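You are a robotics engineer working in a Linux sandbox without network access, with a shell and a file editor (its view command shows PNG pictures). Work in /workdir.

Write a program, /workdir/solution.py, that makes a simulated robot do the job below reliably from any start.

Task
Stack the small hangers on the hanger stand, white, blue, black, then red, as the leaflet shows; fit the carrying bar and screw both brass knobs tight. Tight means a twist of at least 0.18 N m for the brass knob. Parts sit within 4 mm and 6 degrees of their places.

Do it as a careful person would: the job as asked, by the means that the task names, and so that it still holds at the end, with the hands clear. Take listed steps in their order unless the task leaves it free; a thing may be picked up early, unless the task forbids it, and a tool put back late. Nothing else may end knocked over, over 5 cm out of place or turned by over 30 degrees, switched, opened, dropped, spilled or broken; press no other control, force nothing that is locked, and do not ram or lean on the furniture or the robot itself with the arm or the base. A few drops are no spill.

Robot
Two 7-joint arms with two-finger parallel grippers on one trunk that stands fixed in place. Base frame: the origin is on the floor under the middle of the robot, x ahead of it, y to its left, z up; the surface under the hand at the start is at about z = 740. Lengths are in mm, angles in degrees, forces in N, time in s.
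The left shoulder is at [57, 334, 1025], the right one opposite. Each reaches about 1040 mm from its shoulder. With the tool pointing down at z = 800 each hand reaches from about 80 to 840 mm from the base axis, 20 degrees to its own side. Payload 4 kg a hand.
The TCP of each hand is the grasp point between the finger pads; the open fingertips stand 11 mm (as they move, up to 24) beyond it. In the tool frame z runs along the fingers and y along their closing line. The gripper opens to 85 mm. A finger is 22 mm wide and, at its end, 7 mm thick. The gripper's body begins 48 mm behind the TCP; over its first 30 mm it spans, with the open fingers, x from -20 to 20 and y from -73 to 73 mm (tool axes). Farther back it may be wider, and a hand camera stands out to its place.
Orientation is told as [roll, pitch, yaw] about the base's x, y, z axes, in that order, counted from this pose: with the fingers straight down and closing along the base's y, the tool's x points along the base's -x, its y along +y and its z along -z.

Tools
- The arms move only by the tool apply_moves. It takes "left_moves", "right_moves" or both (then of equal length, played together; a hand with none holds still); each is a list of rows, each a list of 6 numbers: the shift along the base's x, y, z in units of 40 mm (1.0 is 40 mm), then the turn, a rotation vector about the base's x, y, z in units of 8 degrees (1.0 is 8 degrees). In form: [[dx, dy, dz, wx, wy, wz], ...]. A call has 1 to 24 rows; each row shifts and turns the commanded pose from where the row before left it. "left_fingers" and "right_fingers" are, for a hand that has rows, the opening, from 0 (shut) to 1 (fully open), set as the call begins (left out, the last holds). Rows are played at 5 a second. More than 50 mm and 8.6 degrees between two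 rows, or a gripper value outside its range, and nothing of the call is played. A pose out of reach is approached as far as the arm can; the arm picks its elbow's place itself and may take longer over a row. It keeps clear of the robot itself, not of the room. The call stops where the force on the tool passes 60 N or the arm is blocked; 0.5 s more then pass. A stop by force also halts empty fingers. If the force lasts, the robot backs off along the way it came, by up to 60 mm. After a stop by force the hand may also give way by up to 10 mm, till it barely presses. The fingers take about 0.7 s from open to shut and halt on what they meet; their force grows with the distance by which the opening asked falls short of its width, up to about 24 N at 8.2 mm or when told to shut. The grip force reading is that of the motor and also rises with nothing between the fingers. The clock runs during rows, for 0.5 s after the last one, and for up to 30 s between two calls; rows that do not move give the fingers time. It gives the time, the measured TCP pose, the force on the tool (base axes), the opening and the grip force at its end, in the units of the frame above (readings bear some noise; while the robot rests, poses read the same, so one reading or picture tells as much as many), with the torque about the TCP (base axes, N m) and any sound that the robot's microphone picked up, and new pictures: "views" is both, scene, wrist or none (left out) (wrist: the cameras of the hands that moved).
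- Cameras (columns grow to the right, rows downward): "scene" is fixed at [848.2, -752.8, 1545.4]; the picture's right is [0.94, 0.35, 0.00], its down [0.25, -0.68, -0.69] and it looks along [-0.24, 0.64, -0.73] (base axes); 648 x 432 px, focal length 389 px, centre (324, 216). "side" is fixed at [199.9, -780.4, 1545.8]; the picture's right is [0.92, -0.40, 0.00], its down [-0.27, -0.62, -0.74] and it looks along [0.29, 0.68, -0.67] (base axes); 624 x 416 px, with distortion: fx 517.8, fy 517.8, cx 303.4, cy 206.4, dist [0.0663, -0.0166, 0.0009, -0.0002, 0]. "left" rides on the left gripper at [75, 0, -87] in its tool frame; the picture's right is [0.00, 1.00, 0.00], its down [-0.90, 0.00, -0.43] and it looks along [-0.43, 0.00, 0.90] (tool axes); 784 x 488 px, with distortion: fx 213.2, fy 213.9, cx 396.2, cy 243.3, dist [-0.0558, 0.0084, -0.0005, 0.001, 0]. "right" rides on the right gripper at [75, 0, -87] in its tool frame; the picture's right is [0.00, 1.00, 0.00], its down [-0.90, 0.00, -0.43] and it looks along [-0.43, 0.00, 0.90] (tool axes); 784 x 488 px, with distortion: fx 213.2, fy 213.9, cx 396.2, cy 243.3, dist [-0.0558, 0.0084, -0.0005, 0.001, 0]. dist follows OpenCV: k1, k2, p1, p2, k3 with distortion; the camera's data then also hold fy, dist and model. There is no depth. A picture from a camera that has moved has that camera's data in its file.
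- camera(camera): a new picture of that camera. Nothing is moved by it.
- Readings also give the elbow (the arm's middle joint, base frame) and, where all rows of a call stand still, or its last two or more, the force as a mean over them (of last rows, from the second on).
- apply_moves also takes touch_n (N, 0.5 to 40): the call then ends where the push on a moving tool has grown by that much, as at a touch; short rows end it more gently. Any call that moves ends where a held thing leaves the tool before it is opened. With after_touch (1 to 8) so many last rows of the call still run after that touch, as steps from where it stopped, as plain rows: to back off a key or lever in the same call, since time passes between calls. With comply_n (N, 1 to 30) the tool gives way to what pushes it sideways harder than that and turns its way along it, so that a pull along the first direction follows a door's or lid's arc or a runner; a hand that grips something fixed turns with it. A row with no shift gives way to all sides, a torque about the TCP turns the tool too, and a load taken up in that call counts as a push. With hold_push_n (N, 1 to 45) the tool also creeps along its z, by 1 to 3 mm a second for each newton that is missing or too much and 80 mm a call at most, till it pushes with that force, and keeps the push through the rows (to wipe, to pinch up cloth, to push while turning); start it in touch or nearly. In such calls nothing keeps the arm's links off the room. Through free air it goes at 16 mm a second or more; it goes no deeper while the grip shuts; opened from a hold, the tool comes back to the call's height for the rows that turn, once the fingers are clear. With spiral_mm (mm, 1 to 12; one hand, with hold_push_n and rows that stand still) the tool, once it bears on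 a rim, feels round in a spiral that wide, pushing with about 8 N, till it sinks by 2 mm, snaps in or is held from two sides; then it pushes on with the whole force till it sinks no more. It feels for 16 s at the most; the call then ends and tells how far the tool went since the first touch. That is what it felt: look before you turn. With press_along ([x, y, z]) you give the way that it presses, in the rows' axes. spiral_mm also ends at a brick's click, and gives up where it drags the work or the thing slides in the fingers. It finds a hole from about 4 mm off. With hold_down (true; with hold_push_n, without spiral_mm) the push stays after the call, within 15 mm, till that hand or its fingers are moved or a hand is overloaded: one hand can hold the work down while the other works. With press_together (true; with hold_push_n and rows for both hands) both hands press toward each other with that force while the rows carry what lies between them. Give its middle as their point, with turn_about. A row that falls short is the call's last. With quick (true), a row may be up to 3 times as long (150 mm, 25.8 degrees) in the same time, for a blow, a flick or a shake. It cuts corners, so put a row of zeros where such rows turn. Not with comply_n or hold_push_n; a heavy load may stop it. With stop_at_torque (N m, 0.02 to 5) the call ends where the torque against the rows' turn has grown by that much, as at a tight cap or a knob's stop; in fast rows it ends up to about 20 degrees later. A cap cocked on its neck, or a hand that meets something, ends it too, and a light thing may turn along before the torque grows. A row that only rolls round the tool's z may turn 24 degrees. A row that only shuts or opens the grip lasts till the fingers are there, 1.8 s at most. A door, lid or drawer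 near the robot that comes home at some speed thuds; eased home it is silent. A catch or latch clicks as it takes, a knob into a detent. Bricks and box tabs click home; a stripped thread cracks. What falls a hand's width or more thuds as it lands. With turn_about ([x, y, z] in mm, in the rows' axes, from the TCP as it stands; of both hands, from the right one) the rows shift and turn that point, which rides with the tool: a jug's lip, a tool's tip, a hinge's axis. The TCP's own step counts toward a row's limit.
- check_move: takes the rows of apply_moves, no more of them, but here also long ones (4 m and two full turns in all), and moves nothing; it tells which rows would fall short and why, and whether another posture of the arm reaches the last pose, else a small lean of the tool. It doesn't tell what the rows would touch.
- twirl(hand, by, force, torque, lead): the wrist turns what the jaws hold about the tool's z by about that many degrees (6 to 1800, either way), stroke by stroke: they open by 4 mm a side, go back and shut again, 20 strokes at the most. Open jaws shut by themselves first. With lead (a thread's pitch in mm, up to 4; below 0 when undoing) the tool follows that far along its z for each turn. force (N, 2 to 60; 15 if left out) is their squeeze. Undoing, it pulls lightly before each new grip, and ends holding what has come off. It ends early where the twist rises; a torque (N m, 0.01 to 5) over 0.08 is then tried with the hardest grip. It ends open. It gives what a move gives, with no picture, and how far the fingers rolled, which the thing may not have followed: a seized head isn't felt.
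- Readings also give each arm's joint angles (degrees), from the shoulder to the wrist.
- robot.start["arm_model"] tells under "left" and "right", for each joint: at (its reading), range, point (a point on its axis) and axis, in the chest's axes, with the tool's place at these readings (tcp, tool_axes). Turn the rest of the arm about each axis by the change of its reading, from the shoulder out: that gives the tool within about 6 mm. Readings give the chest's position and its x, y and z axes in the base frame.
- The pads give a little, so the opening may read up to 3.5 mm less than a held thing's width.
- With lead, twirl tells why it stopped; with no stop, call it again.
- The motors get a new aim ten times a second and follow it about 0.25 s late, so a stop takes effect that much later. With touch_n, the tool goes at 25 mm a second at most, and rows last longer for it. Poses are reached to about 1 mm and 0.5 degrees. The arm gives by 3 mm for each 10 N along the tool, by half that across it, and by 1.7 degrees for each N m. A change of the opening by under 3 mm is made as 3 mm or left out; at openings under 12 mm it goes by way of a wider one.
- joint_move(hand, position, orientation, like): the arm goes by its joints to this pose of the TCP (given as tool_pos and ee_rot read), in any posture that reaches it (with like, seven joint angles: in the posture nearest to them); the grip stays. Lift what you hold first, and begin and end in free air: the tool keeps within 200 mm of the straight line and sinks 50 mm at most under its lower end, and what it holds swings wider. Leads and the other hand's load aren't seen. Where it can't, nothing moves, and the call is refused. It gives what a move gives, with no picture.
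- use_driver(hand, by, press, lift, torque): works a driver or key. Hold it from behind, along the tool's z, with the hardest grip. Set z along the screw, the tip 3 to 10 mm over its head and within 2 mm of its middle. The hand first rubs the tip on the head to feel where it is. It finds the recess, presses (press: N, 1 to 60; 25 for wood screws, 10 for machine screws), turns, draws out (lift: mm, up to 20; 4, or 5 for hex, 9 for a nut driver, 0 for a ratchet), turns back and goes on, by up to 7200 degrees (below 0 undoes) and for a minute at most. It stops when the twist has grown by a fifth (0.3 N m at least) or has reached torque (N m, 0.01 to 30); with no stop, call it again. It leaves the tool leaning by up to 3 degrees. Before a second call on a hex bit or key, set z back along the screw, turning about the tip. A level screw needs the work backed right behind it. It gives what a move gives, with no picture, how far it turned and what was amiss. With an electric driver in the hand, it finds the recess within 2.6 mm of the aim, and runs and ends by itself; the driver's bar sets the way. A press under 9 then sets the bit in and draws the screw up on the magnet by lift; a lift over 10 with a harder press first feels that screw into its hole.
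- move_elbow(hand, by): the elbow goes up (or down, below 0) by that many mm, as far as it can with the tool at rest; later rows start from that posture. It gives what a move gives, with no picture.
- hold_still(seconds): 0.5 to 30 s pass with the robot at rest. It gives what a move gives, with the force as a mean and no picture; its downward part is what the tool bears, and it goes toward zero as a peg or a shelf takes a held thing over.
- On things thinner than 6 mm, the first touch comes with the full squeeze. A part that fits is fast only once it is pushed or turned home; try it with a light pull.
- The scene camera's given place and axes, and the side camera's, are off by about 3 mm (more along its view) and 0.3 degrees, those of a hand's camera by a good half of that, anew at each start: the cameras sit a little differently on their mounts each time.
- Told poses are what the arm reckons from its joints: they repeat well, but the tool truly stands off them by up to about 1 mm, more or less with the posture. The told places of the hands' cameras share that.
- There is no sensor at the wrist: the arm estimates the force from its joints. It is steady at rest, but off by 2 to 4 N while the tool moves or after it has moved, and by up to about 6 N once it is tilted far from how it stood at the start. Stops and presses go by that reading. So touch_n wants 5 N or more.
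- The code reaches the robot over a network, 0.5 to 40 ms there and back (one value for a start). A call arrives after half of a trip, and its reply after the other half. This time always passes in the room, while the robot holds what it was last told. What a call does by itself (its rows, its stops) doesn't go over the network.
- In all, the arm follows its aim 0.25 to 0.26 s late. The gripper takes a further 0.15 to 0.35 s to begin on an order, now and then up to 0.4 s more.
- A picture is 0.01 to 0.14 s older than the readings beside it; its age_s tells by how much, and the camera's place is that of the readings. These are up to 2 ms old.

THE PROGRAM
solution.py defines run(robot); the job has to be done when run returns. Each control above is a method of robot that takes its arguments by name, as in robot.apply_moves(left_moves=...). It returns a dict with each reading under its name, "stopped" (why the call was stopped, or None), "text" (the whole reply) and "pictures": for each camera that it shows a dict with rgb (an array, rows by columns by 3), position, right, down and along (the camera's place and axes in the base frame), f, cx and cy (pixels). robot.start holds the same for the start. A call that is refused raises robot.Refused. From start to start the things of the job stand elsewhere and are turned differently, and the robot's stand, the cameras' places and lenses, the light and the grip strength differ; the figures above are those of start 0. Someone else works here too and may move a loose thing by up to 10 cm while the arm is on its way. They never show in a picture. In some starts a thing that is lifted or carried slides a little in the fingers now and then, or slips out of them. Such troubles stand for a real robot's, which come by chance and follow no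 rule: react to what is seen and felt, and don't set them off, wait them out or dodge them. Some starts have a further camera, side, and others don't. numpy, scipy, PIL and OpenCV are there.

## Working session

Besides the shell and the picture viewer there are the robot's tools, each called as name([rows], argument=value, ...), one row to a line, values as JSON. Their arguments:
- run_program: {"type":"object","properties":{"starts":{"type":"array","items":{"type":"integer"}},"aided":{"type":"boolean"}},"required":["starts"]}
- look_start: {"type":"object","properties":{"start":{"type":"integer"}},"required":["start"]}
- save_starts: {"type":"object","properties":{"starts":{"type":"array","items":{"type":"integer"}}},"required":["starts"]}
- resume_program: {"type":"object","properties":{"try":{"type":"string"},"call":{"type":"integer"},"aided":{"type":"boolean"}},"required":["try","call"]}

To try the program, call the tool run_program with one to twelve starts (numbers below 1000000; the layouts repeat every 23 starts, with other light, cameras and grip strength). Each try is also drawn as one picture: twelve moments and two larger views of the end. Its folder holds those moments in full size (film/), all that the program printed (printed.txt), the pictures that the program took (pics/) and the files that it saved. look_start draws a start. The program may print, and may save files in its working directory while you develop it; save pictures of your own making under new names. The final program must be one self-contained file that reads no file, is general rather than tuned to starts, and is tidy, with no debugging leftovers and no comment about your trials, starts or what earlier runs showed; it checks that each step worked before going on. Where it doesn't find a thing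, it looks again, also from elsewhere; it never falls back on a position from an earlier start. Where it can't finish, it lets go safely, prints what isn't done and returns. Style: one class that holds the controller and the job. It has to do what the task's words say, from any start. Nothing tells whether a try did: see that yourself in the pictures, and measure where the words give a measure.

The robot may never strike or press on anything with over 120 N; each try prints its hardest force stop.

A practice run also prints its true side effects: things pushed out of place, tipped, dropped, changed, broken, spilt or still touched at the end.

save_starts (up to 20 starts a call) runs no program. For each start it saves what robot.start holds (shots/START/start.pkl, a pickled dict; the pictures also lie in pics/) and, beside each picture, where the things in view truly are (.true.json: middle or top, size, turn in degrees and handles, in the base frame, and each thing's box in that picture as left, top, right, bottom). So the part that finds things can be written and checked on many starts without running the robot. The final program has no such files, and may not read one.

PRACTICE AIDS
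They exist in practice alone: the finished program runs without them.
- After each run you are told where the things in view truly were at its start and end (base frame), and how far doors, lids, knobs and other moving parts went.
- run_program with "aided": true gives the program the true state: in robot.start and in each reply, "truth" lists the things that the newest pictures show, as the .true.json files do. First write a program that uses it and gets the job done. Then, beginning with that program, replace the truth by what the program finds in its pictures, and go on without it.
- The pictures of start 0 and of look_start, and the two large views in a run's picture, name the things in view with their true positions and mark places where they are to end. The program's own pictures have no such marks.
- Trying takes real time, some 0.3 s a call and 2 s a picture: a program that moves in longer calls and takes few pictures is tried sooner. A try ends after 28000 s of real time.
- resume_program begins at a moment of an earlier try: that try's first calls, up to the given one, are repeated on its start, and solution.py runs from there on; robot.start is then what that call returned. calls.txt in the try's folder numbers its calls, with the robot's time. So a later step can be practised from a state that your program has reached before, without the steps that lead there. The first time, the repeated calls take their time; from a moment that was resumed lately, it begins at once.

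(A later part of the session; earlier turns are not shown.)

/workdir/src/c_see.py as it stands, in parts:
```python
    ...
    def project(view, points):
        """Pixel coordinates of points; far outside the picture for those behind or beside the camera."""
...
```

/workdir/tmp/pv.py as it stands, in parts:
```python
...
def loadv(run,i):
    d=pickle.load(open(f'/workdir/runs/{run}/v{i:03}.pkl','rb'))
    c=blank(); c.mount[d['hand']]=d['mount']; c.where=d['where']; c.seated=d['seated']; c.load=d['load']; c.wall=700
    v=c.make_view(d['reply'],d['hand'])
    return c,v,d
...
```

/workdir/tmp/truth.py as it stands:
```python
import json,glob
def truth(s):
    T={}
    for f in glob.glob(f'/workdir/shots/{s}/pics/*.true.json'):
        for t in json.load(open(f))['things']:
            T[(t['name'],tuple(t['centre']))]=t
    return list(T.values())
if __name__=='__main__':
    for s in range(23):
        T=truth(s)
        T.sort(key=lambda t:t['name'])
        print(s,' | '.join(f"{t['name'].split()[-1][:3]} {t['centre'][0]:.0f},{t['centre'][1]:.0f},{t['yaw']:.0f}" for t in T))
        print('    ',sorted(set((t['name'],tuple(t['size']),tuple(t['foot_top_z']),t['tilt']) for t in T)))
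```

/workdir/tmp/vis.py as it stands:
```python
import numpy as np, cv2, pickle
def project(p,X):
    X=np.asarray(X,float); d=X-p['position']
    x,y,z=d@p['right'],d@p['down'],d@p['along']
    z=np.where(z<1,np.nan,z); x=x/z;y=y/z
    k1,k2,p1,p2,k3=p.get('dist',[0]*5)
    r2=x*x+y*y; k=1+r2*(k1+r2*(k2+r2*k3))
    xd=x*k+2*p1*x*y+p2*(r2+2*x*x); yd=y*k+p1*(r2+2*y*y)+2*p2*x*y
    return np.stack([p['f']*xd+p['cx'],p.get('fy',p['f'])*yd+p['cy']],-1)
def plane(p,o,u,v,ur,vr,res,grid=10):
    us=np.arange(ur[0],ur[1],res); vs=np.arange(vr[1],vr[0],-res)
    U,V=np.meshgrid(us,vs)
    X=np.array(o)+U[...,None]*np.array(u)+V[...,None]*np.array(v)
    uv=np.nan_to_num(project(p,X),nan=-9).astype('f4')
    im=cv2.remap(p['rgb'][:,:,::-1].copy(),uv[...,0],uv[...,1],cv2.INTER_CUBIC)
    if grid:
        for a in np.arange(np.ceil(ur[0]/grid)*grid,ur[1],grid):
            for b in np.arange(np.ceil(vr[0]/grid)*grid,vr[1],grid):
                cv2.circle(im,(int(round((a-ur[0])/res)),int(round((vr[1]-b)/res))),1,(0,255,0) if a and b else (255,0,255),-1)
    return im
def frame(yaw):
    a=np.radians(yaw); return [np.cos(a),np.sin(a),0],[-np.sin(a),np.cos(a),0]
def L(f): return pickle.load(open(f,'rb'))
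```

```bash
cd /workdir; for f in tmp/sub.py tmp/pv.py tmp/k2.py tmp/k7.py tmp/s2.py tmp/mkres.py tmp/lg.sh tmp/ms.sh tmp/plan.py; do echo "## $f"; cat $f; done
```

```text
## tmp/sub.py
def sub(f,a,b):
    f='/workdir/'+f; s=open(f).read(); assert s.count(a)==1,(f,a,s.count(a)); open(f,'w').write(s.replace(a,b))
def method(f,name,new):
    import re
    f='/workdir/'+f; s=open(f).read()
    m=re.search(r'^(    @\w+\n)?    def %s\(.*?(?=^    def |^    @|^    # ---|\Z)'%name,s,re.S|re.M); assert m,name
    tail=m.end()==len(s)
    open(f,'w').write(s[:m.start()]+(new.strip('\n')+('\n' if tail else '\n\n') if new.strip() else '')+s[m.end():])
## tmp/pv.py
# usage: pv.py run id [id..] [--crop] : overlays of pickled views
exec(open('/workdir/tmp/off.py').read())
import pickle
def loadv(run,i):
    d=pickle.load(open(f'/workdir/runs/{run}/v{i:03}.pkl','rb'))
    c=blank(); c.mount[d['hand']]=d['mount']; c.where=d['where']; c.seated=d['seated']; c.load=d['load']; c.wall=700
    v=c.make_view(d['reply'],d['hand'])
    return c,v,d
if __name__=='__main__':
    run=sys.argv[1]; ims=[]
    for i in sys.argv[2:]:
        c,v,d=loadv(run,int(i))
        im=d['reply']['pictures'][d['hand']]['rgb'][:,:,::-1].copy()
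        ims.append(im)
    n=len(ims); 
    if n%2: ims.append(ims[0]*0)
    cv2.imwrite('/workdir/tmp/a.png',np.vstack([np.hstack(ims[i:i+2]) for i in range(0,len(ims),2)]))
## tmp/k2.py
import sys; A=sys.argv; __name__='x'
exec(open('/workdir/tmp/pv.py').read())
ims=[]
for run,i in [a.split(':') for a in A[1:]]:
    c,v,d=loadv(run,int(i))
    if d['load']: name=d['load'][0]; f=c.measure_load(v,False); f=v['tool']@c.load[1]
    else: name='bar'; f=c.find('bar',[v],130)
    raw=d['reply']['pictures'][d['hand']]['rgb'][:,:,::-1]
    raw=np.uint8(255*(raw/255.)**.6)
    raw=cv2.resize(raw,None,fx=2,fy=2,interpolation=cv2.INTER_CUBIC)
    im=draw(c,v,{name:f},{},2,raw)
    ims.append(im[:860,670:910])
cv2.imwrite('/workdir/tmp/a.png',np.hstack(ims))
## tmp/k7.py
import sys; B=sys.argv; sys.argv=sys.argv[:1]
exec(open('/workdir/tmp/k3.py').read())
RUNS='015_start9 017_start1 017_start2 017_start3 021_start0 021_start7 021_start5 021_start8'.split()
def seqs(want,runs=RUNS,most=9):
    S=[]
    for run in runs:
        cur=None
        for line in open(f'/workdir/runs/{run}/log.txt'):
            if 'PICK' in line: cur=[]; S.append((run,cur))
            m=re.search(r'fit measure_load (.*) \[(\d+)\]',line)
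            if m and Caddy.kind(m[1])==want and len(cur)<most: cur.append(int(m[2]))
    return [s for s in S if s[1]]
def go(want,label,S,verbose=False):
    E=[]
    for run,ids in S:
        load=None; out=[]
        for i in ids:
            c,v,d=loadv(run,i)
            if load: c.load=load
            f0=v['tool']@c.load[1]
            if want=='hanger' and 755<f0[2,3]<795 and load: continue
            f=c.measure_load(v,False); load=c.load; e=terr(c,d['reply']['truth'],load[0],f)
            if e is None: continue
            if abs(e[4])>90: e[4]=c.lean(f)-(180-(c.lean(f)-e[4]))
            E.append(e); out.append(f"{i}:{e[0]:.1f},{e[1]:.1f},{e[2]:.1f},{e[4]:.1f}")
        if verbose: print(run,*out)
    E=np.array(E); print(label,len(E),'rms',np.sqrt((E**2).mean(0)),'mean',E.mean(0),'max',np.abs(E).max(0),flush=True)
if len(B)>1: exec(B[1])
## tmp/s2.py
import sys; A=sys.argv; __name__='x'
exec(open('/workdir/tmp/pv.py').read())
import re
D=[]
for f in sorted(glob.glob('runs/0[12]?_*/log.txt')):
    run=f.split('/')[1]; last=None
    for l in open(f):
        m=re.search(r'fit find_stud stud \[(\d+)\] \[([^\]]*)\] d \[([^\]]*)\].* sh([\d.]+) err \[([^\]]*)\]',l)
        if m:
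            c,v,d=loadv(run,int(m[1])); p=np.array(m[2].split(),float); e=np.array(m[5].split(),float); dd=np.array(m[3].split(),float)
            F=c.frame(*p); last=dict(run=run,c=c,v=v,true=p[:3]-e,goal=F@np.linalg.inv(c.frame(*dd)),old=p[:3],drop=None); D.append(last)
def body(*profile):
    a=np.radians(np.linspace(0,360,26)); return np.concatenate([np.c_[r*np.cos(a),r*np.sin(a),np.full(26,z)] for r,z in profile])
def test(label,parts,spread=(3,3,.3,.01,.01,.01),offs=(0,-2.5,2.5),pen=0,radii=(3,2,2,1.5,1.5,1.5)):
    E=[];S=[]
    for x in D:
        c,v=x['c'],x['v']
        def edges(f,view):
            G=[(*c.hull_edges(view,f,b,[]),co) for b,co in parts]
            return np.concatenate([g[0] for g in G]),np.concatenate([g[1] for g in G]),np.concatenate([np.tile(np.float32(g[2]),(len(g[0]),1)) for g in G])
        fits=[c.align([v],edges,c.frame(a,b)@x['goal'],x['goal'],spread,radii=radii) for a,b in itertools.product(offs,repeat=2)]
        f,n,sh=max(fits,key=lambda r:r[2]-pen*np.sum((r[0]-x['goal'])[:2,3]**2))
        T=v['tool'][:3,:3]
        E.append(np.r_[((f[:3,3]-x['true'])@T)[:2],((f[:3,3]-x['old'])@T)[:2]]); S.append(sh)
    E=np.array(E); r=np.hypot(E[:,0],E[:,1]); good=np.hypot(E[:,2],E[:,3])<2.5
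    print(label,len(E),'out',[(D[i]['run'],round(r[i],1),round(S[i],2)) for i in np.where(r>2.3)[0]],'mean',E[r<2.3,:2].mean(0),'sd',E[r<2.3,:2].std(0),'vs old',E[good,2:].mean(0),E[good,2:].std(0),'share min %.2f med %.2f'%(min(S),np.median(S)),flush=True)
P=np.array([((x['goal'][:3,3]-x['true'])@x['v']['tool'][:3,:3])[:2] for x in D]); print('prior',P.std(0),np.abs(P).max(0))
disc=body((3,13)); sil=body((4,0),(4,12),(3,13)); hole=body((5,0))
test('old',[(disc,(-1,0,.8))],(5,5,.3,.01,.01,.01),(0,-3,3))
test('disc any',[(disc,(0,0,0))])
test('sil',[(sil,(0,.5,.5))])
test('sil+disc any',[(sil,(0,.5,.5)),(disc,(0,0,0))])
test('sil+disc steel',[(sil,(0,.5,.5)),(disc,(-1,0,.8))])
test('sil blue+disc any',[(sil,(-.5,0,.8)),(disc,(0,0,0))])
test('sil+disc any+hole',[(sil,(0,.5,.5)),(disc,(0,0,0)),(hole,(0,0,0))])
## tmp/mkres.py
# usage: mkres.py run viewid  -> prints snippet defining restore(robot)
import sys,pickle,base64,glob
d=pickle.load(open(f'/workdir/runs/{sys.argv[1]}/v{int(sys.argv[2]):03}.pkl','rb'))
st=dict(mounts=d['mounts'],wall=d['wall'],where=d['where'],load=d['load'],seated=d['seated'],lens={k:v for k,v in d['reply']['pictures'][d['hand']].items() if k in('f','fy','cx','cy','dist')})
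print("import base64\nSTATE=pickle.loads(base64.b64decode(%r))"%base64.b64encode(pickle.dumps(st)).decode())
print('''def restore(robot):
    MODEL.update(robot.start)
    class R:
        start=MODEL
        def __getattr__(s,k): return getattr(robot,k)
    d=Dev(R()); d.robot=robot; d.last=robot.start
    d.mount,d.wall,d.where,d.load,d.seated=(STATE[k] for k in('mounts','wall','where','load','seated'))
    for h in HANDS:
        d.lens[h]=dict(STATE['lens'],free=np.ones((488,784),np.uint8))
        d.blind.update({(h,k):d.blind_costs(h,k) for k in WIDTH})
    return d
''')
s=pickle.load(open('/workdir/shots/0/start.pkl','rb'))
print('MODEL=',repr({'arm_model':s['arm_model']}))
## tmp/lg.sh
#!/bin/bash
# usage: lg.sh run from to  -> compact log incl. calls
awk -v a=${2:-0} -v b=${3:-99999} '{ if (match($0,/^\[[0-9]+/)) n=substr($0,2,RLENGTH-1)+0; if (n>=a && n<=b) print }' /workdir/runs/$1/log.txt | sed -E 's/ +/ /g; s/\[ /[/g; s/ \]/]/g; s/apply_moves //; s/ el \[[^]]*\]//' | cut -c1-${W:-190}
## tmp/ms.sh
#!/bin/bash
W=200 /workdir/tmp/lg.sh $1 $2 $3 | grep -E "measure_load|lower ->|MISS|TROUBLE|PICK|fit aim|fit confirm" | sed -E 's/fit measure_load/L/; s/fit aim/A/; s/np\.//g; s/lower -> (-?[0-9]+\.[0-9]).*/lower \1/' | cut -c1-150
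## tmp/plan.py
# planning-only simulation on true layouts
exec(open('/workdir/tmp/off.py').read())
import pickle,os
class R: pass
class Sim(Caddy):
    def slide(s,name,hand,pose,shift):
        s.o.append(f'SLIDE {name} {hand[0]} {pose.round()} by {shift[:2].round()}'); s.note(name,s.frame(*shift)@s.where[name])
    def pick(s,name,hand,grip,twin):
        g=s.poses_of(s.grips[s.kind(name)][0][grip]@s.frame(z=TIP))[0]
        s.o.append(f'{name[:3]} {s.lc:.1f} {hand[0]} {g[0]:.0f},{g[1]:.0f} r{g[3]:.0f} p{g[4]:.0f} y{g[5]:.0f}'); s.load=(name,None); del s.where[name]; return True
    def choose(s,*a):
        r=super().choose(*a); s.lc=r[0]; return r
    def put_down(s,hand,goal): s.o.append(f'PUT {goal[:2,3]}'); s.note(s.load[0],goal); s.load=None
    def mount_flat(s,hand,seat): s.where[s.load[0]]=s.where['stand']@seat; s.seated[s.load[0]]=seat; s.load=None
    mount_knob=mount_flat
for s in map(int,sys.argv[1:]):
    r=R(); r.start=L(f'shots/{s}/start.pkl'); c=Sim(r); t0=time.time(); c.o=[]
    fn=f'tmp/room{s}.pkl'
    if not os.path.exists(fn):
        Rs=cal(c,s); V=[c.make_view(x,h) for x in Rs[1:] for h in HANDS]; c.find_room(V)
        pickle.dump((c.mount,{k:v for k,v in V[0].items() if k in('f','fy','cx','cy','dist','free')},c.wall,c.where),open(fn,'wb'))
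    c.mount,lens,c.wall,c.where=pickle.load(open(fn,'rb'))
    for h in HANDS:
        c.lens[h]=lens; c.blind.update({(h,k):c.blind_costs(h,k) for k in WIDTH})
    c.where.update(true_frames(truth(s)))
    try:
        for n in HANGERS+('bar',)+KNOBS: c.install(n)
    except RuntimeError as e: c.o.append('FAIL '+str(e))
    print(s,'w%.0f'%c.wall,' | '.join(c.o),f'{time.time()-t0:.0f}s',flush=True)
```

```bash
cd /workdir; grep -H -E "TROUBLE" runs/02[1-5]_*/log.txt runs/01[5-9]_*/log.txt | cut -c1-210; echo; grep -H -E "fit (find|measure_load).* tilt (1[0-9][0-9]|[2-9][0-9])" runs/0[12]*/log.txt | sed -E 's/ +/ /g' | awk '{print $1,$5,$6,$NF}' | sed -E 's/:\[[0-9]+//' | sort | uniq -c | head -40; cat tmp/off.py | head -60
```

```text
runs/021_start0/log.txt:[192 t371] TROUBLE the bar does not go over the posts ['install', 'mount_flat']
runs/021_start10/log.txt:[101 t209] TROUBLE the bar cannot be reached ['install', 'fetch', 'relay']
runs/021_start10/log.txt:[121 t258] TROUBLE the bar cannot be reached ['install', 'fetch', 'relay']
runs/021_start10/log.txt:[141 t303] TROUBLE the bar cannot be reached ['install', 'fetch', 'relay']
runs/021_start15/log.txt:[80 t174] TROUBLE the stand is not where it was ['install', 'bring_stand', 'slide']
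runs/021_start15/log.txt:[108 t235] TROUBLE the stand is not where it was slid ['install', 'bring_stand', 'slide']
runs/021_start15/log.txt:[136 t298] TROUBLE the stand is not where it was slid ['install', 'bring_stand', 'slide']
runs/021_start5/log.txt:[115 t246] TROUBLE the blue does not go over the posts ['install', 'mount_flat']
runs/021_start7/log.txt:[137 t279] TROUBLE the left arm stopped: stopped in row 10 (left hand): the held thing left the tool; the commanded pose is now the measured one ['install', 'mount_flat', 'thread_on', 'a
runs/021_start7/log.txt:[223 t427] TROUBLE the bar does not go over the posts ['install', 'mount_flat']
runs/021_start8/log.txt:[68 t130] TROUBLE the left arm stopped: stopped in row 11 (left hand): the arm was blocked (upper arm on something outside); the commanded pose is now the measured one ['install', 'fetch
runs/021_start8/log.txt:[195 t574] TROUBLE there is no clear way for the left hand ['install', 'mount_knob', 'start_knob', 'start_knob', 'find_stud', 'find_stud', 'travel', 'follow', 'route']
runs/021_start8/log.txt:[196 t577] TROUBLE there is no clear way for the left hand ['free_hands', 'lay_aside', 'put_down', 'travel', 'follow', 'route']
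runs/024_start12/log.txt:[89 t175] TROUBLE the black is not seen in the hand ['install', 'fetch', 'pick', 'pick', 'measure_load']
runs/024_start12/log.txt:[92 t182] TROUBLE the black is not seen in the hand ['free_hands', 'lay_aside', 'put_down', 'measure_load']
runs/024_start12/log.txt:[95 t188] TROUBLE the black is not seen in the hand ['free_hands', 'lay_aside', 'put_down', 'measure_load']
runs/024_start15/log.txt:[116 t235] TROUBLE the left arm stopped: stopped in row 7 (left hand): the held thing left the tool; the commanded pose is now the measured one ['install', 'fetch', 'pick', 'pick', 'lif
runs/024_start15/log.txt:[175 t352] TROUBLE there is no clear way for the right hand ['install', 'mount_knob', 'start_knob', 'start_knob', 'find_stud', 'find_stud', 'travel', 'follow', 'route']
runs/024_start15/log.txt:[209 t422] TROUBLE there is no clear way for the left hand ['install', 'mount_knob', 'start_knob', 'start_knob', 'find_stud', 'find_stud', 'travel', 'follow', 'route']
runs/024_start17/log.txt:[79 t160] TROUBLE the black is not seen in its place ['install', 'mount_flat']
runs/024_start17/log.txt:[111 t234] TROUBLE cannot find: black ['survey']
runs/024_start17/log.txt:[132 t284] TROUBLE the left arm stopped: stopped in row 18 (left hand): the arm was blocked (upper arm on something outside); the commanded pose is now the measured one ['survey', 'foll
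runs/025_start1/log.txt:[94 t175] TROUBLE the right arm stopped: stopped in row 7 (right hand): the held thing left the tool; the commanded pose is now the measured one ['install', 'fetch', 'pick', 'pick', 'lif
runs/025_start1/log.txt:[280 t905] TROUBLE the first knob is not seen in its place ['install', 'mount_knob', 'tighten', 'confirm']
runs/025_start1/log.txt:[330 t992] TROUBLE the fingers did not close on the first knob ['install', 'fetch', 'pick', 'pick']
runs/025_start1/log.txt:[445 t1160] TROUBLE the first knob does not go on its stud ['install', 'mount_knob', 'start_knob', 'start_knob']
runs/025_start13/log.txt:[75 t147] TROUBLE the left arm stopped: stopped in row 8 (left hand): the held thing left the tool; the commanded pose is now the measured one ['install', 'mount_flat', 'thread_on', 'ai
runs/025_start13/log.txt:[134 t260] TROUBLE the right arm stopped: stopped in row 4 (right hand): the held thing left the tool; the commanded pose is now the measured one ['install', 'mount_flat', 'thread_on', 
runs/025_start13/log.txt:[254 t694] TROUBLE the left arm stopped: stopped in row 6 (left hand): the held thing left the tool; the commanded pose is now the measured one ['install', 'mount_knob', 'start_knob', '
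runs/025_start13/log.txt:[384 t890] TROUBLE the second knob does not go on its stud ['install', 'mount_knob', 'start_knob', 'start_knob']
runs/025_start14/log.txt:[183 t328] TROUBLE the bar does not go over the posts ['install', 'mount_flat']
runs/025_start15/log.txt:[146 t274] TROUBLE the left arm stopped: stopped in row 7 (left hand): the held thing left the tool; the commanded pose is now the measured one ['install', 'fetch', 'pick', 'pick', 'lif
runs/025_start17/log.txt:[145 t281] TROUBLE the bar is not seen in the hand ['install', 'mount_flat', 'thread_on', 'aim', 'measure_load']
runs/025_start18/log.txt:[76 t145] TROUBLE the left arm stopped: stopped in row 4 (left hand): the held thing left the tool; the commanded pose is now the measured one ['install', 'mount_flat', 'thread_on', 'ai
runs/025_start4/log.txt:[27 t50] TROUBLE the right arm stopped: stopped in row 5 (right hand): the held thing left the tool; the commanded pose is now the measured one ['install', 'mount_flat', 'thread_on', 'ai
runs/025_start4/log.txt:[163 t304] TROUBLE the right arm stopped: stopped in row 7 (right hand): the held thing left the tool; the commanded pose is now the measured one ['install', 'mount_flat', 'thread_on', '
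runs/025_start4/log.txt:[236 t429] TROUBLE the bar is not seen in its place ['install', 'mount_flat', 'confirm']
runs/025_start4/log.txt:[284 t521] TROUBLE cannot find: bar ['survey']
runs/017_start1/log.txt:[40 t74] TROUBLE the left arm stopped: stopped in row 7 (left hand): the held thing left the tool; the commanded pose is now the measured one ['install', 'fetch', 'pick', 'pick', 'lift_o
runs/017_start1/log.txt:[170 t321] TROUBLE the right arm stopped: stopped in row 8 (right hand): the held thing left the tool; the commanded pose is now the measured one ['install', 'mount_knob', 'start_knob', 
runs/017_start1/log.txt:[198 t376] TROUBLE the first knob is not seen in the hand ['install', 'fetch', 'pick', 'pick', 'measure_load']
runs/017_start1/log.txt:[201 t382] TROUBLE the first knob is not seen in the hand ['free_hands', 'lay_aside', 'put_down', 'measure_load']
runs/017_start2/log.txt:[148 t456] TROUBLE the first knob is not seen in its place ['install', 'mount_knob']
runs/017_start2/log.txt:[180 t532] TROUBLE cannot find: second knob ['survey']
runs/017_start2/log.txt:[212 t611] TROUBLE cannot find: second knob ['survey']
runs/017_start2/log.txt:[240 t678] TROUBLE there is no clear way for the right hand ['survey', 'follow', 'route']
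runs/017_start3/log.txt:[163 t303] TROUBLE the bar does not go over the posts ['install', 'mount_flat']
runs/017_start3/log.txt:[238 t630] TROUBLE the first knob is not seen in its place ['install', 'mount_knob']
runs/017_start3/log.txt:[270 t704] TROUBLE cannot find: second knob ['survey']
runs/017_start3/log.txt:[302 t780] TROUBLE cannot find: second knob ['survey']

      5 runs/017_start1/log.txt first knob 47
      1 runs/021_start7/log.txt bar [45, 180
      2 runs/021_start7/log.txt bar [49] 180
      1 runs/021_start7/log.txt bar [50] 180
      1 runs/021_start7/log.txt bar [51] 177
      1 runs/021_start7/log.txt bar [52] 179
      1 runs/021_start7/log.txt bar [53] 178
      1 runs/021_start7/log.txt bar [54] 180
      1 runs/021_start7/log.txt bar [55] 177
      1 runs/021_start7/log.txt bar [56] 178
      1 runs/021_start7/log.txt bar [57] 178
      1 runs/021_start7/log.txt bar [58] 180
      1 runs/021_start7/log.txt bar [59] 177
      1 runs/021_start7/log.txt bar [60] 178
      1 runs/021_start7/log.txt bar [61] 180
      1 runs/021_start7/log.txt bar [62] 175
      1 runs/021_start7/log.txt bar [63] 178
      1 runs/021_start7/log.txt bar [64] 178
      1 runs/021_start7/log.txt bar [65] 177
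      1 runs/021_start7/log.txt bar [66] 177
      1 runs/021_start7/log.txt bar [67] 179
      1 runs/021_start7/log.txt bar [68] 178
      1 runs/021_start7/log.txt bar [69] 178
      1 runs/021_start7/log.txt bar [70] 179
      1 runs/021_start7/log.txt bar [71] 177
      2 runs/021_start7/log.txt bar [72] 180
      1 runs/021_start7/log.txt bar [73, 180
      2 runs/021_start7/log.txt bar [77] 180
      1 runs/021_start7/log.txt bar [78] 180
      1 runs/021_start7/log.txt bar [79] 180
      1 runs/021_start7/log.txt bar [80] 179
      1 runs/021_start7/log.txt bar [81] 179
      1 runs/021_start7/log.txt bar [82] 180
      4 runs/025_start1/log.txt first knob 83
      1 runs/025_start1/log.txt first knob 84
     12 runs/025_start1/log.txt first knob 85
      1 runs/025_start1/log.txt first knob 86
      1 runs/025_start1/log.txt first knob 89
      1 runs/025_start13/log.txt second knob 179
     12 runs/025_start13/log.txt second knob 180
import sys,time; sys.path.insert(0,'/workdir/tmp')
from vis import L
from truth import truth
import glob
exec(''.join(open(f).read() for f in sorted(glob.glob('/workdir/src/[a-y]_*.py'))))
np.set_printoptions(precision=2,suppress=True,linewidth=170)
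def blank():
    c=Caddy.__new__(Caddy); c.shapes=c.make_shapes()
    m=np.eye(4); a=np.arcsin(.430); m[:3]=np.c_[[0,1,0],[-np.cos(a),0,-np.sin(a)],[-np.sin(a),0,np.cos(a)],[75.1,0,-87.5]]
    c.mount={'left':m.copy(),'right':m.copy()}; return c
def true_frames(T):
    F={}
    H=sorted([t for t in T if t['name']=='small hanger'],key=lambda t:(t['centre'][1]>0,t['centre'][0]))
    for t,n in zip(H,('white','red','black','blue')): F[n]=Caddy.frame(*t['centre'][:2],740,yaw=t['yaw'])@Caddy.frame(0,-60.5)
    K=list(KNOBS)
    for t in T:
        f=Caddy.frame(*t['centre'][:2],740,yaw=t['yaw'])
        if t['name']=='hanger stand': F['stand']=f@Caddy.frame(0,-28)
        if t['name']=='carrying bar': F['bar']=f
        if t['name']=='brass knob' and K: F[K.pop(0)]=f
    return F
def asreply(p,h='right'):
    return {'pictures':{h:p},h+'_tool_pos':p['tool'][0],h+'_ee_rot':p['tool'][1],h+'_finger_gap':p['tool'][2]}
def draw(c,view,items,others={},z=1,im=None):
    if im is None:
        im=np.uint8(np.clip(view['rgb']*[170,130,90],0,255))[:,:,::-1].copy(); im[view['free']==0,0]+=60
        im=cv2.resize(im,None,fx=z,fy=z,interpolation=cv2.INTER_CUBIC)
    for n,f in items.items():
        p,nr,co=c.visible_edges(n,f,view,{k:v for k,v in others.items() if k!=n})
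        if not len(p): continue
        uv=c.project(view,c.place(f,p)); o,w=c.edge_offsets(view,uv,nr,co,1.5)
        for q,a,b in zip(uv,o,w):
            cv2.circle(im,tuple(np.int32((q+.5)*z)),0 if z<2 else 1,(0,255,0) if b>.5 and abs(a)<1 else (0,0,255),-1)
    return im
def cal(c,s):
    R=[L(f) for f in (f'/workdir/shots/{s}/start.pkl',f'/workdir/runs/012_start{s}/v1.pkl',f'/workdir/runs/012_start{s}/v2.pkl')]
    for h in HANDS: c.calibrate(h,R)
    return R
def pose(f): return np.r_[f[:3,3],Rotation.from_matrix(f[:3,:3]).as_euler('xyz',degrees=True)]
```

```bash
cd /workdir; cp -r src src_bak2; grep -E "fit (find|measure_load) (first|second) knob" runs/025_start13/log.txt runs/025_start1/log.txt runs/017_start1/log.txt | sed -E 's/ +/ /g; s/runs.//; s/.log.txt//' | grep -E "find" | grep -E "tilt (4|8|1)[0-9]" | cut -c1-220
```

```text
025_start13:[282 t743] fit find second knob [58, 59, 60, 61] [364.4 236.1 740. -0. -0. -0. ] d [ 2.4 -0.9 -0. -0. -0. -0. ] n23 sh0.86 err [ 1.4 2.1 -1. ] 0.0 tilt 180
025_start13:[285 t750] fit find second knob [62] [363.2 234. 739.6 0. -0. 0.1] d [-1.2 -2.1 -0.4 0. -0. 0.1] n48 sh0.75 err [ 0.2 0. -1.4] 0.0 tilt 180
025_start13:[285 t750] fit find second knob [62] [362.8 234.1 739.5 0. -0. 0.1] d [ 0.8 0.1 -0.5 0. -0. 0.1] n54 sh0.84 err [-0.2 0.1 -1.5] 0.0 tilt 180
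025_start13:[299 t772] fit find second knob [65] [459.9 -0.9 739.4 0. -0.2 45.1] d [-0.5 -0.1 -0.4 0. 0. -0.1] n54 sh0.84 err [ 0.9 1.1 -1.6] 0.0 tilt 180
025_start13:[299 t772] fit find second knob [65] [459.8 -1.1 739.6 0. 0. -0. ] d [-1.2 -1.1 -0.4 0. 0. -0. ] n54 sh0.85 err [ 0.8 0.9 -1.4] 0.0 tilt 180
025_start13:[301 t774] fit find second knob [66] [459.6 -1.4 739.7 0. -0. -0.1] d [-0.2 -0.3 -0.3 0. -0. -0.1] n55 sh0.92 err [ 0.6 0.6 -1.3] 0.0 tilt 180
025_start13:[301 t774] fit find second knob [66] [459.6 -1.3 739.6 0. -0. 0. ] d [-1.4 -1.3 -0.4 0. -0. 0. ] n56 sh0.93 err [ 0.6 0.7 -1.4] 0.0 tilt 180
025_start1:[306 t951] fit find first knob [57, 58, 59, 60] [798.1 185.6 740.1 -0. 0. 0. ] d [-1.9 -0.4 0.1 -0. 0. 0. ] n97 sh0.78 err [ 0.1 0.6 -1.9] 0.0 tilt 85
025_start1:[309 t959] fit find first knob [61] [797.1 184.5 739.9 -0. 0. 0. ] d [-1. -1.1 -0.1 -0. 0. -0. ] n30 sh0.55 err [-0.9 -0.5 -2.1] 0.0 tilt 85
025_start1:[309 t959] fit find first knob [61] [797.2 184.4 739.9 -0. 0. 0. ] d [ 0.2 -1.6 -0.1 -0. 0. 0. ] n30 sh0.56 err [-0.8 -0.6 -2.1] 0.0 tilt 85
025_start1:[324 t983] fit find first knob [64] [ 461.6 -118. 745.5 -0.2 0.1 74.9] d [ 2.6 -0.8 -0.1 0. -0. 0.1] n20 sh0.36 err [-1.4 -2. 3.5] 0.0 tilt 85
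025_start1:[324 t983] fit find first knob [64] [ 463. -115.2 739.7 0. -0. 0. ] d [-1. -1.2 -0.3 0. -0. 0. ] n29 sh0.52 err [ 0. 0.8 -2.3] 0.0 tilt 85
025_start1:[326 t986] fit find first knob [65] [ 463.5 -115.6 739.7 0. 0. 0.1] d [ 0.5 -0.5 -0.3 0. 0. 0.1] n43 sh0.72 err [ 0.5 0.3 -2.3] 0.0 tilt 85
025_start1:[326 t986] fit find first knob [65] [ 463.4 -115.7 739.6 0. -0. 0.1] d [-0.6 -1.7 -0.4 0. -0. 0.1] n41 sh0.69 err [ 0.4 0.3 -2.4] 0.0 tilt 85
025_start1:[357 t1040] fit find first knob [66, 67, 68, 69] [ 459.9 -119.5 739.7 -0. -0. -0.1] d [-1.1 0.5 -0.3 -0. -0. -0.1] n58 sh0.79 err [-0.1 1.5 -2.3] 0.0 tilt 85
025_start1:[360 t1047] fit find first knob [70] [ 460.2 -119.8 739.7 0. 0. -0. ] d [ 0.4 -0.3 -0.3 0. 0. 0. ] n42 sh0.70 err [ 0.2 1.2 -2.3] 0.0 tilt 85
025_start1:[360 t1047] fit find first knob [70] [ 460.2 -119.8 739.7 0. 0. -0. ] d [ 2.2 -2.8 -0.3 0. 0. -0. ] n42 sh0.70 err [ 0.2 1.2 -2.3] 0.0 tilt 85
017_start1:[190 t361] fit find first knob [55, 56, 57, 58] [ 582.1 -320. 739.9 -0. -0. 0. ] d [-1.9 -2. -0.1 -0. -0. 0. ] n98 sh0.80 err [ 0.1 -2. -3.1] 0.0 tilt 47
017_start1:[192 t367] fit find first knob [59] [ 581.7 -317.6 740.1 -0. 0. -0. ] d [-0.4 2.3 0.1 -0. 0. -0.1] n38 sh0.62 err [-0.3 0.4 -2.9] 0.0 tilt 47
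017_start1:[192 t367] fit find first knob [59] [ 581.8 -317.5 740.1 -0. -0. -0. ] d [ 0.8 0.5 0.1 -0. -0. -0. ] n37 sh0.61 err [-0.2 0.5 -2.9] 0.0 tilt 47
```

```bash
cd /workdir; cat > tmp/n1.py <<'E'
import sys; A=sys.argv; __name__='x'
exec(open('/workdir/tmp/pv.py').read())
ims=[]
for a in A[1:]:
    run,i,x,y=a.split(':'); c,v,d=loadv(run,int(i))
    raw=d['reply']['pictures'][d['hand']]['rgb'][:,:,::-1]
    T=min([t for t in d['reply']['truth'] if t['name']=='brass knob'],key=lambda t:np.hypot(t['centre'][0]-float(x),t['centre'][1]-float(y)))
    u=c.project(v,np.array(T['centre'],float)).astype(int)
    cr=cv2.copyMakeBorder(raw,40,40,40,40,0)[u[1]:u[1]+80,u[0]:u[0]+80]
    im=cv2.resize(cr,None,fx=4,fy=4,interpolation=cv2.INTER_CUBIC); cv2.putText(im,f"{i} t{T['tilt']}",(5,20),0,.6,(255,255,255),2); ims.append(im)
while len(ims)%4: ims.append(ims[0]*0)
cv2.imwrite('tmp/a.png',np.vstack([np.hstack(ims[i:i+4]) for i in range(0,len(ims),4)]))
E
python3 tmp/n1.py 025_start13:62:363:234 025_start13:65:460:0 025_start13:66:460:0 025_start13:59:363:234 025_start1:61:797:184 025_start1:64:463:-115 025_start1:65:463:-115 025_start1:70:463:-115 017_start1:59:582:-318 017_start1:57:582:-318 017_start1:58:582:-318 017_start1:59:0:400
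```

```text
Traceback (most recent call last):
  File "/workdir/tmp/n1.py", line 10, in <module>
    im=cv2.resize(cr,None,fx=4,fy=4,interpolation=cv2.INTER_CUBIC); cv2.putText(im,f"{i} t{T['tilt']}",(5,20),0,.6,(255,255,255),2); ims.append(im)
cv2.error: OpenCV(4.12.0) /io/opencv/modules/imgproc/src/resize.cpp:4208: error: (-215:Assertion failed) !ssize.empty() in function 'resize'
```

View /workdir/tmp/a.png

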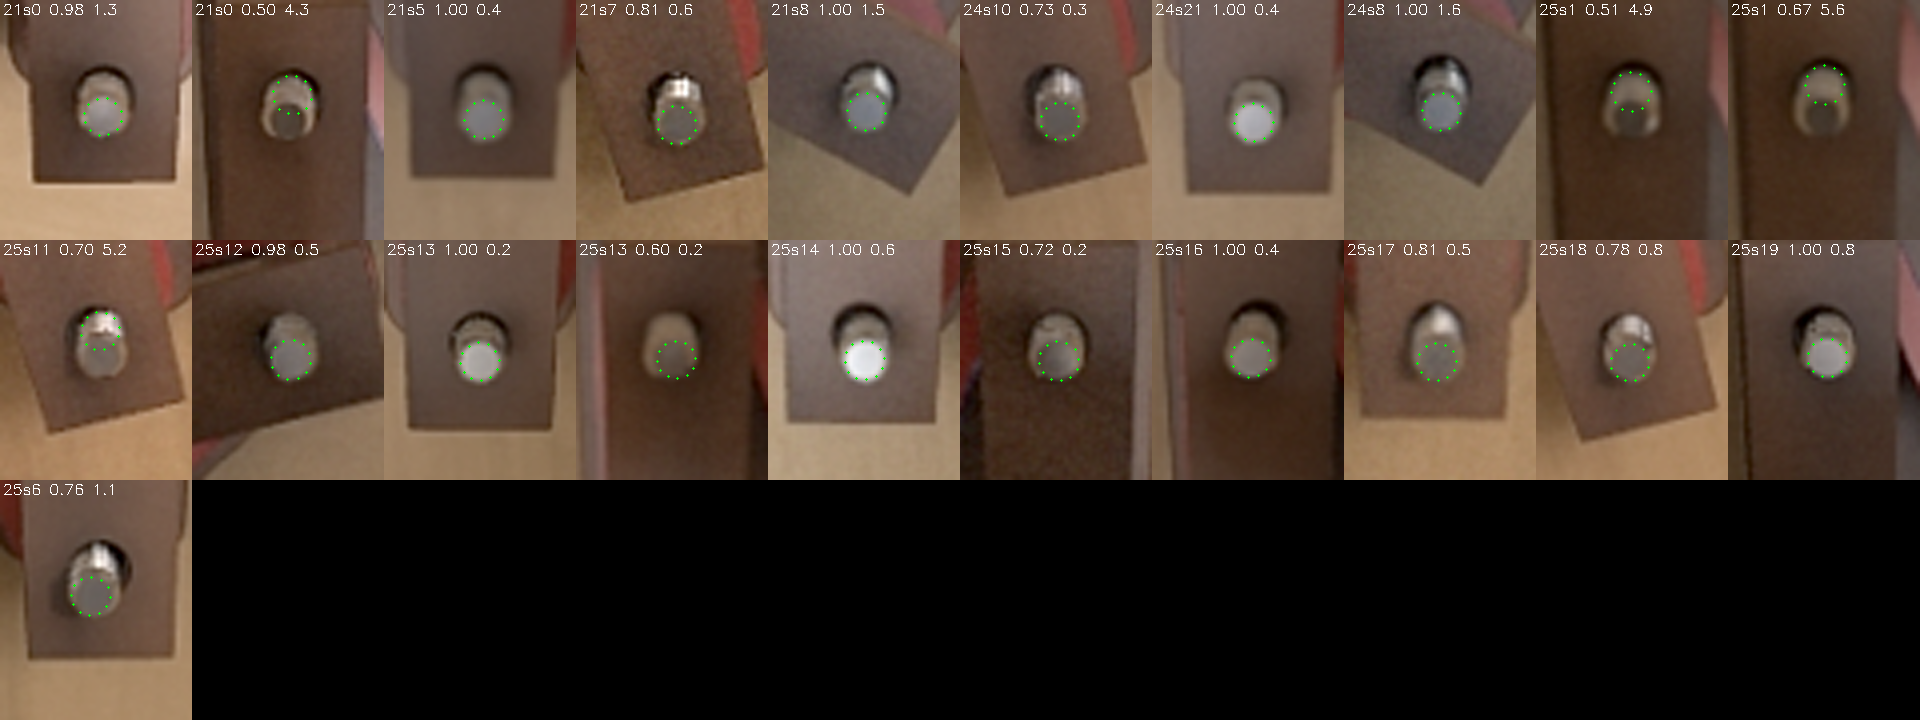

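```bash
cd /workdir; sed -i 's/    cr=cv2/    if not (0<u[0]<784 and 0<u[1]<488): continue\n    cr=cv2/' tmp/n1.py; python3 tmp/n1.py 025_start13:62:363:234 025_start13:65:460:0 025_start13:66:460:0 025_start13:59:363:234 025_start1:61:797:184 025_start1:64:463:-115 025_start1:65:463:-115 025_start1:70:463:-115 017_start1:59:582:-318 017_start1:57:582:-318 017_start1:58:582:-318
```

```text
(no output)
```

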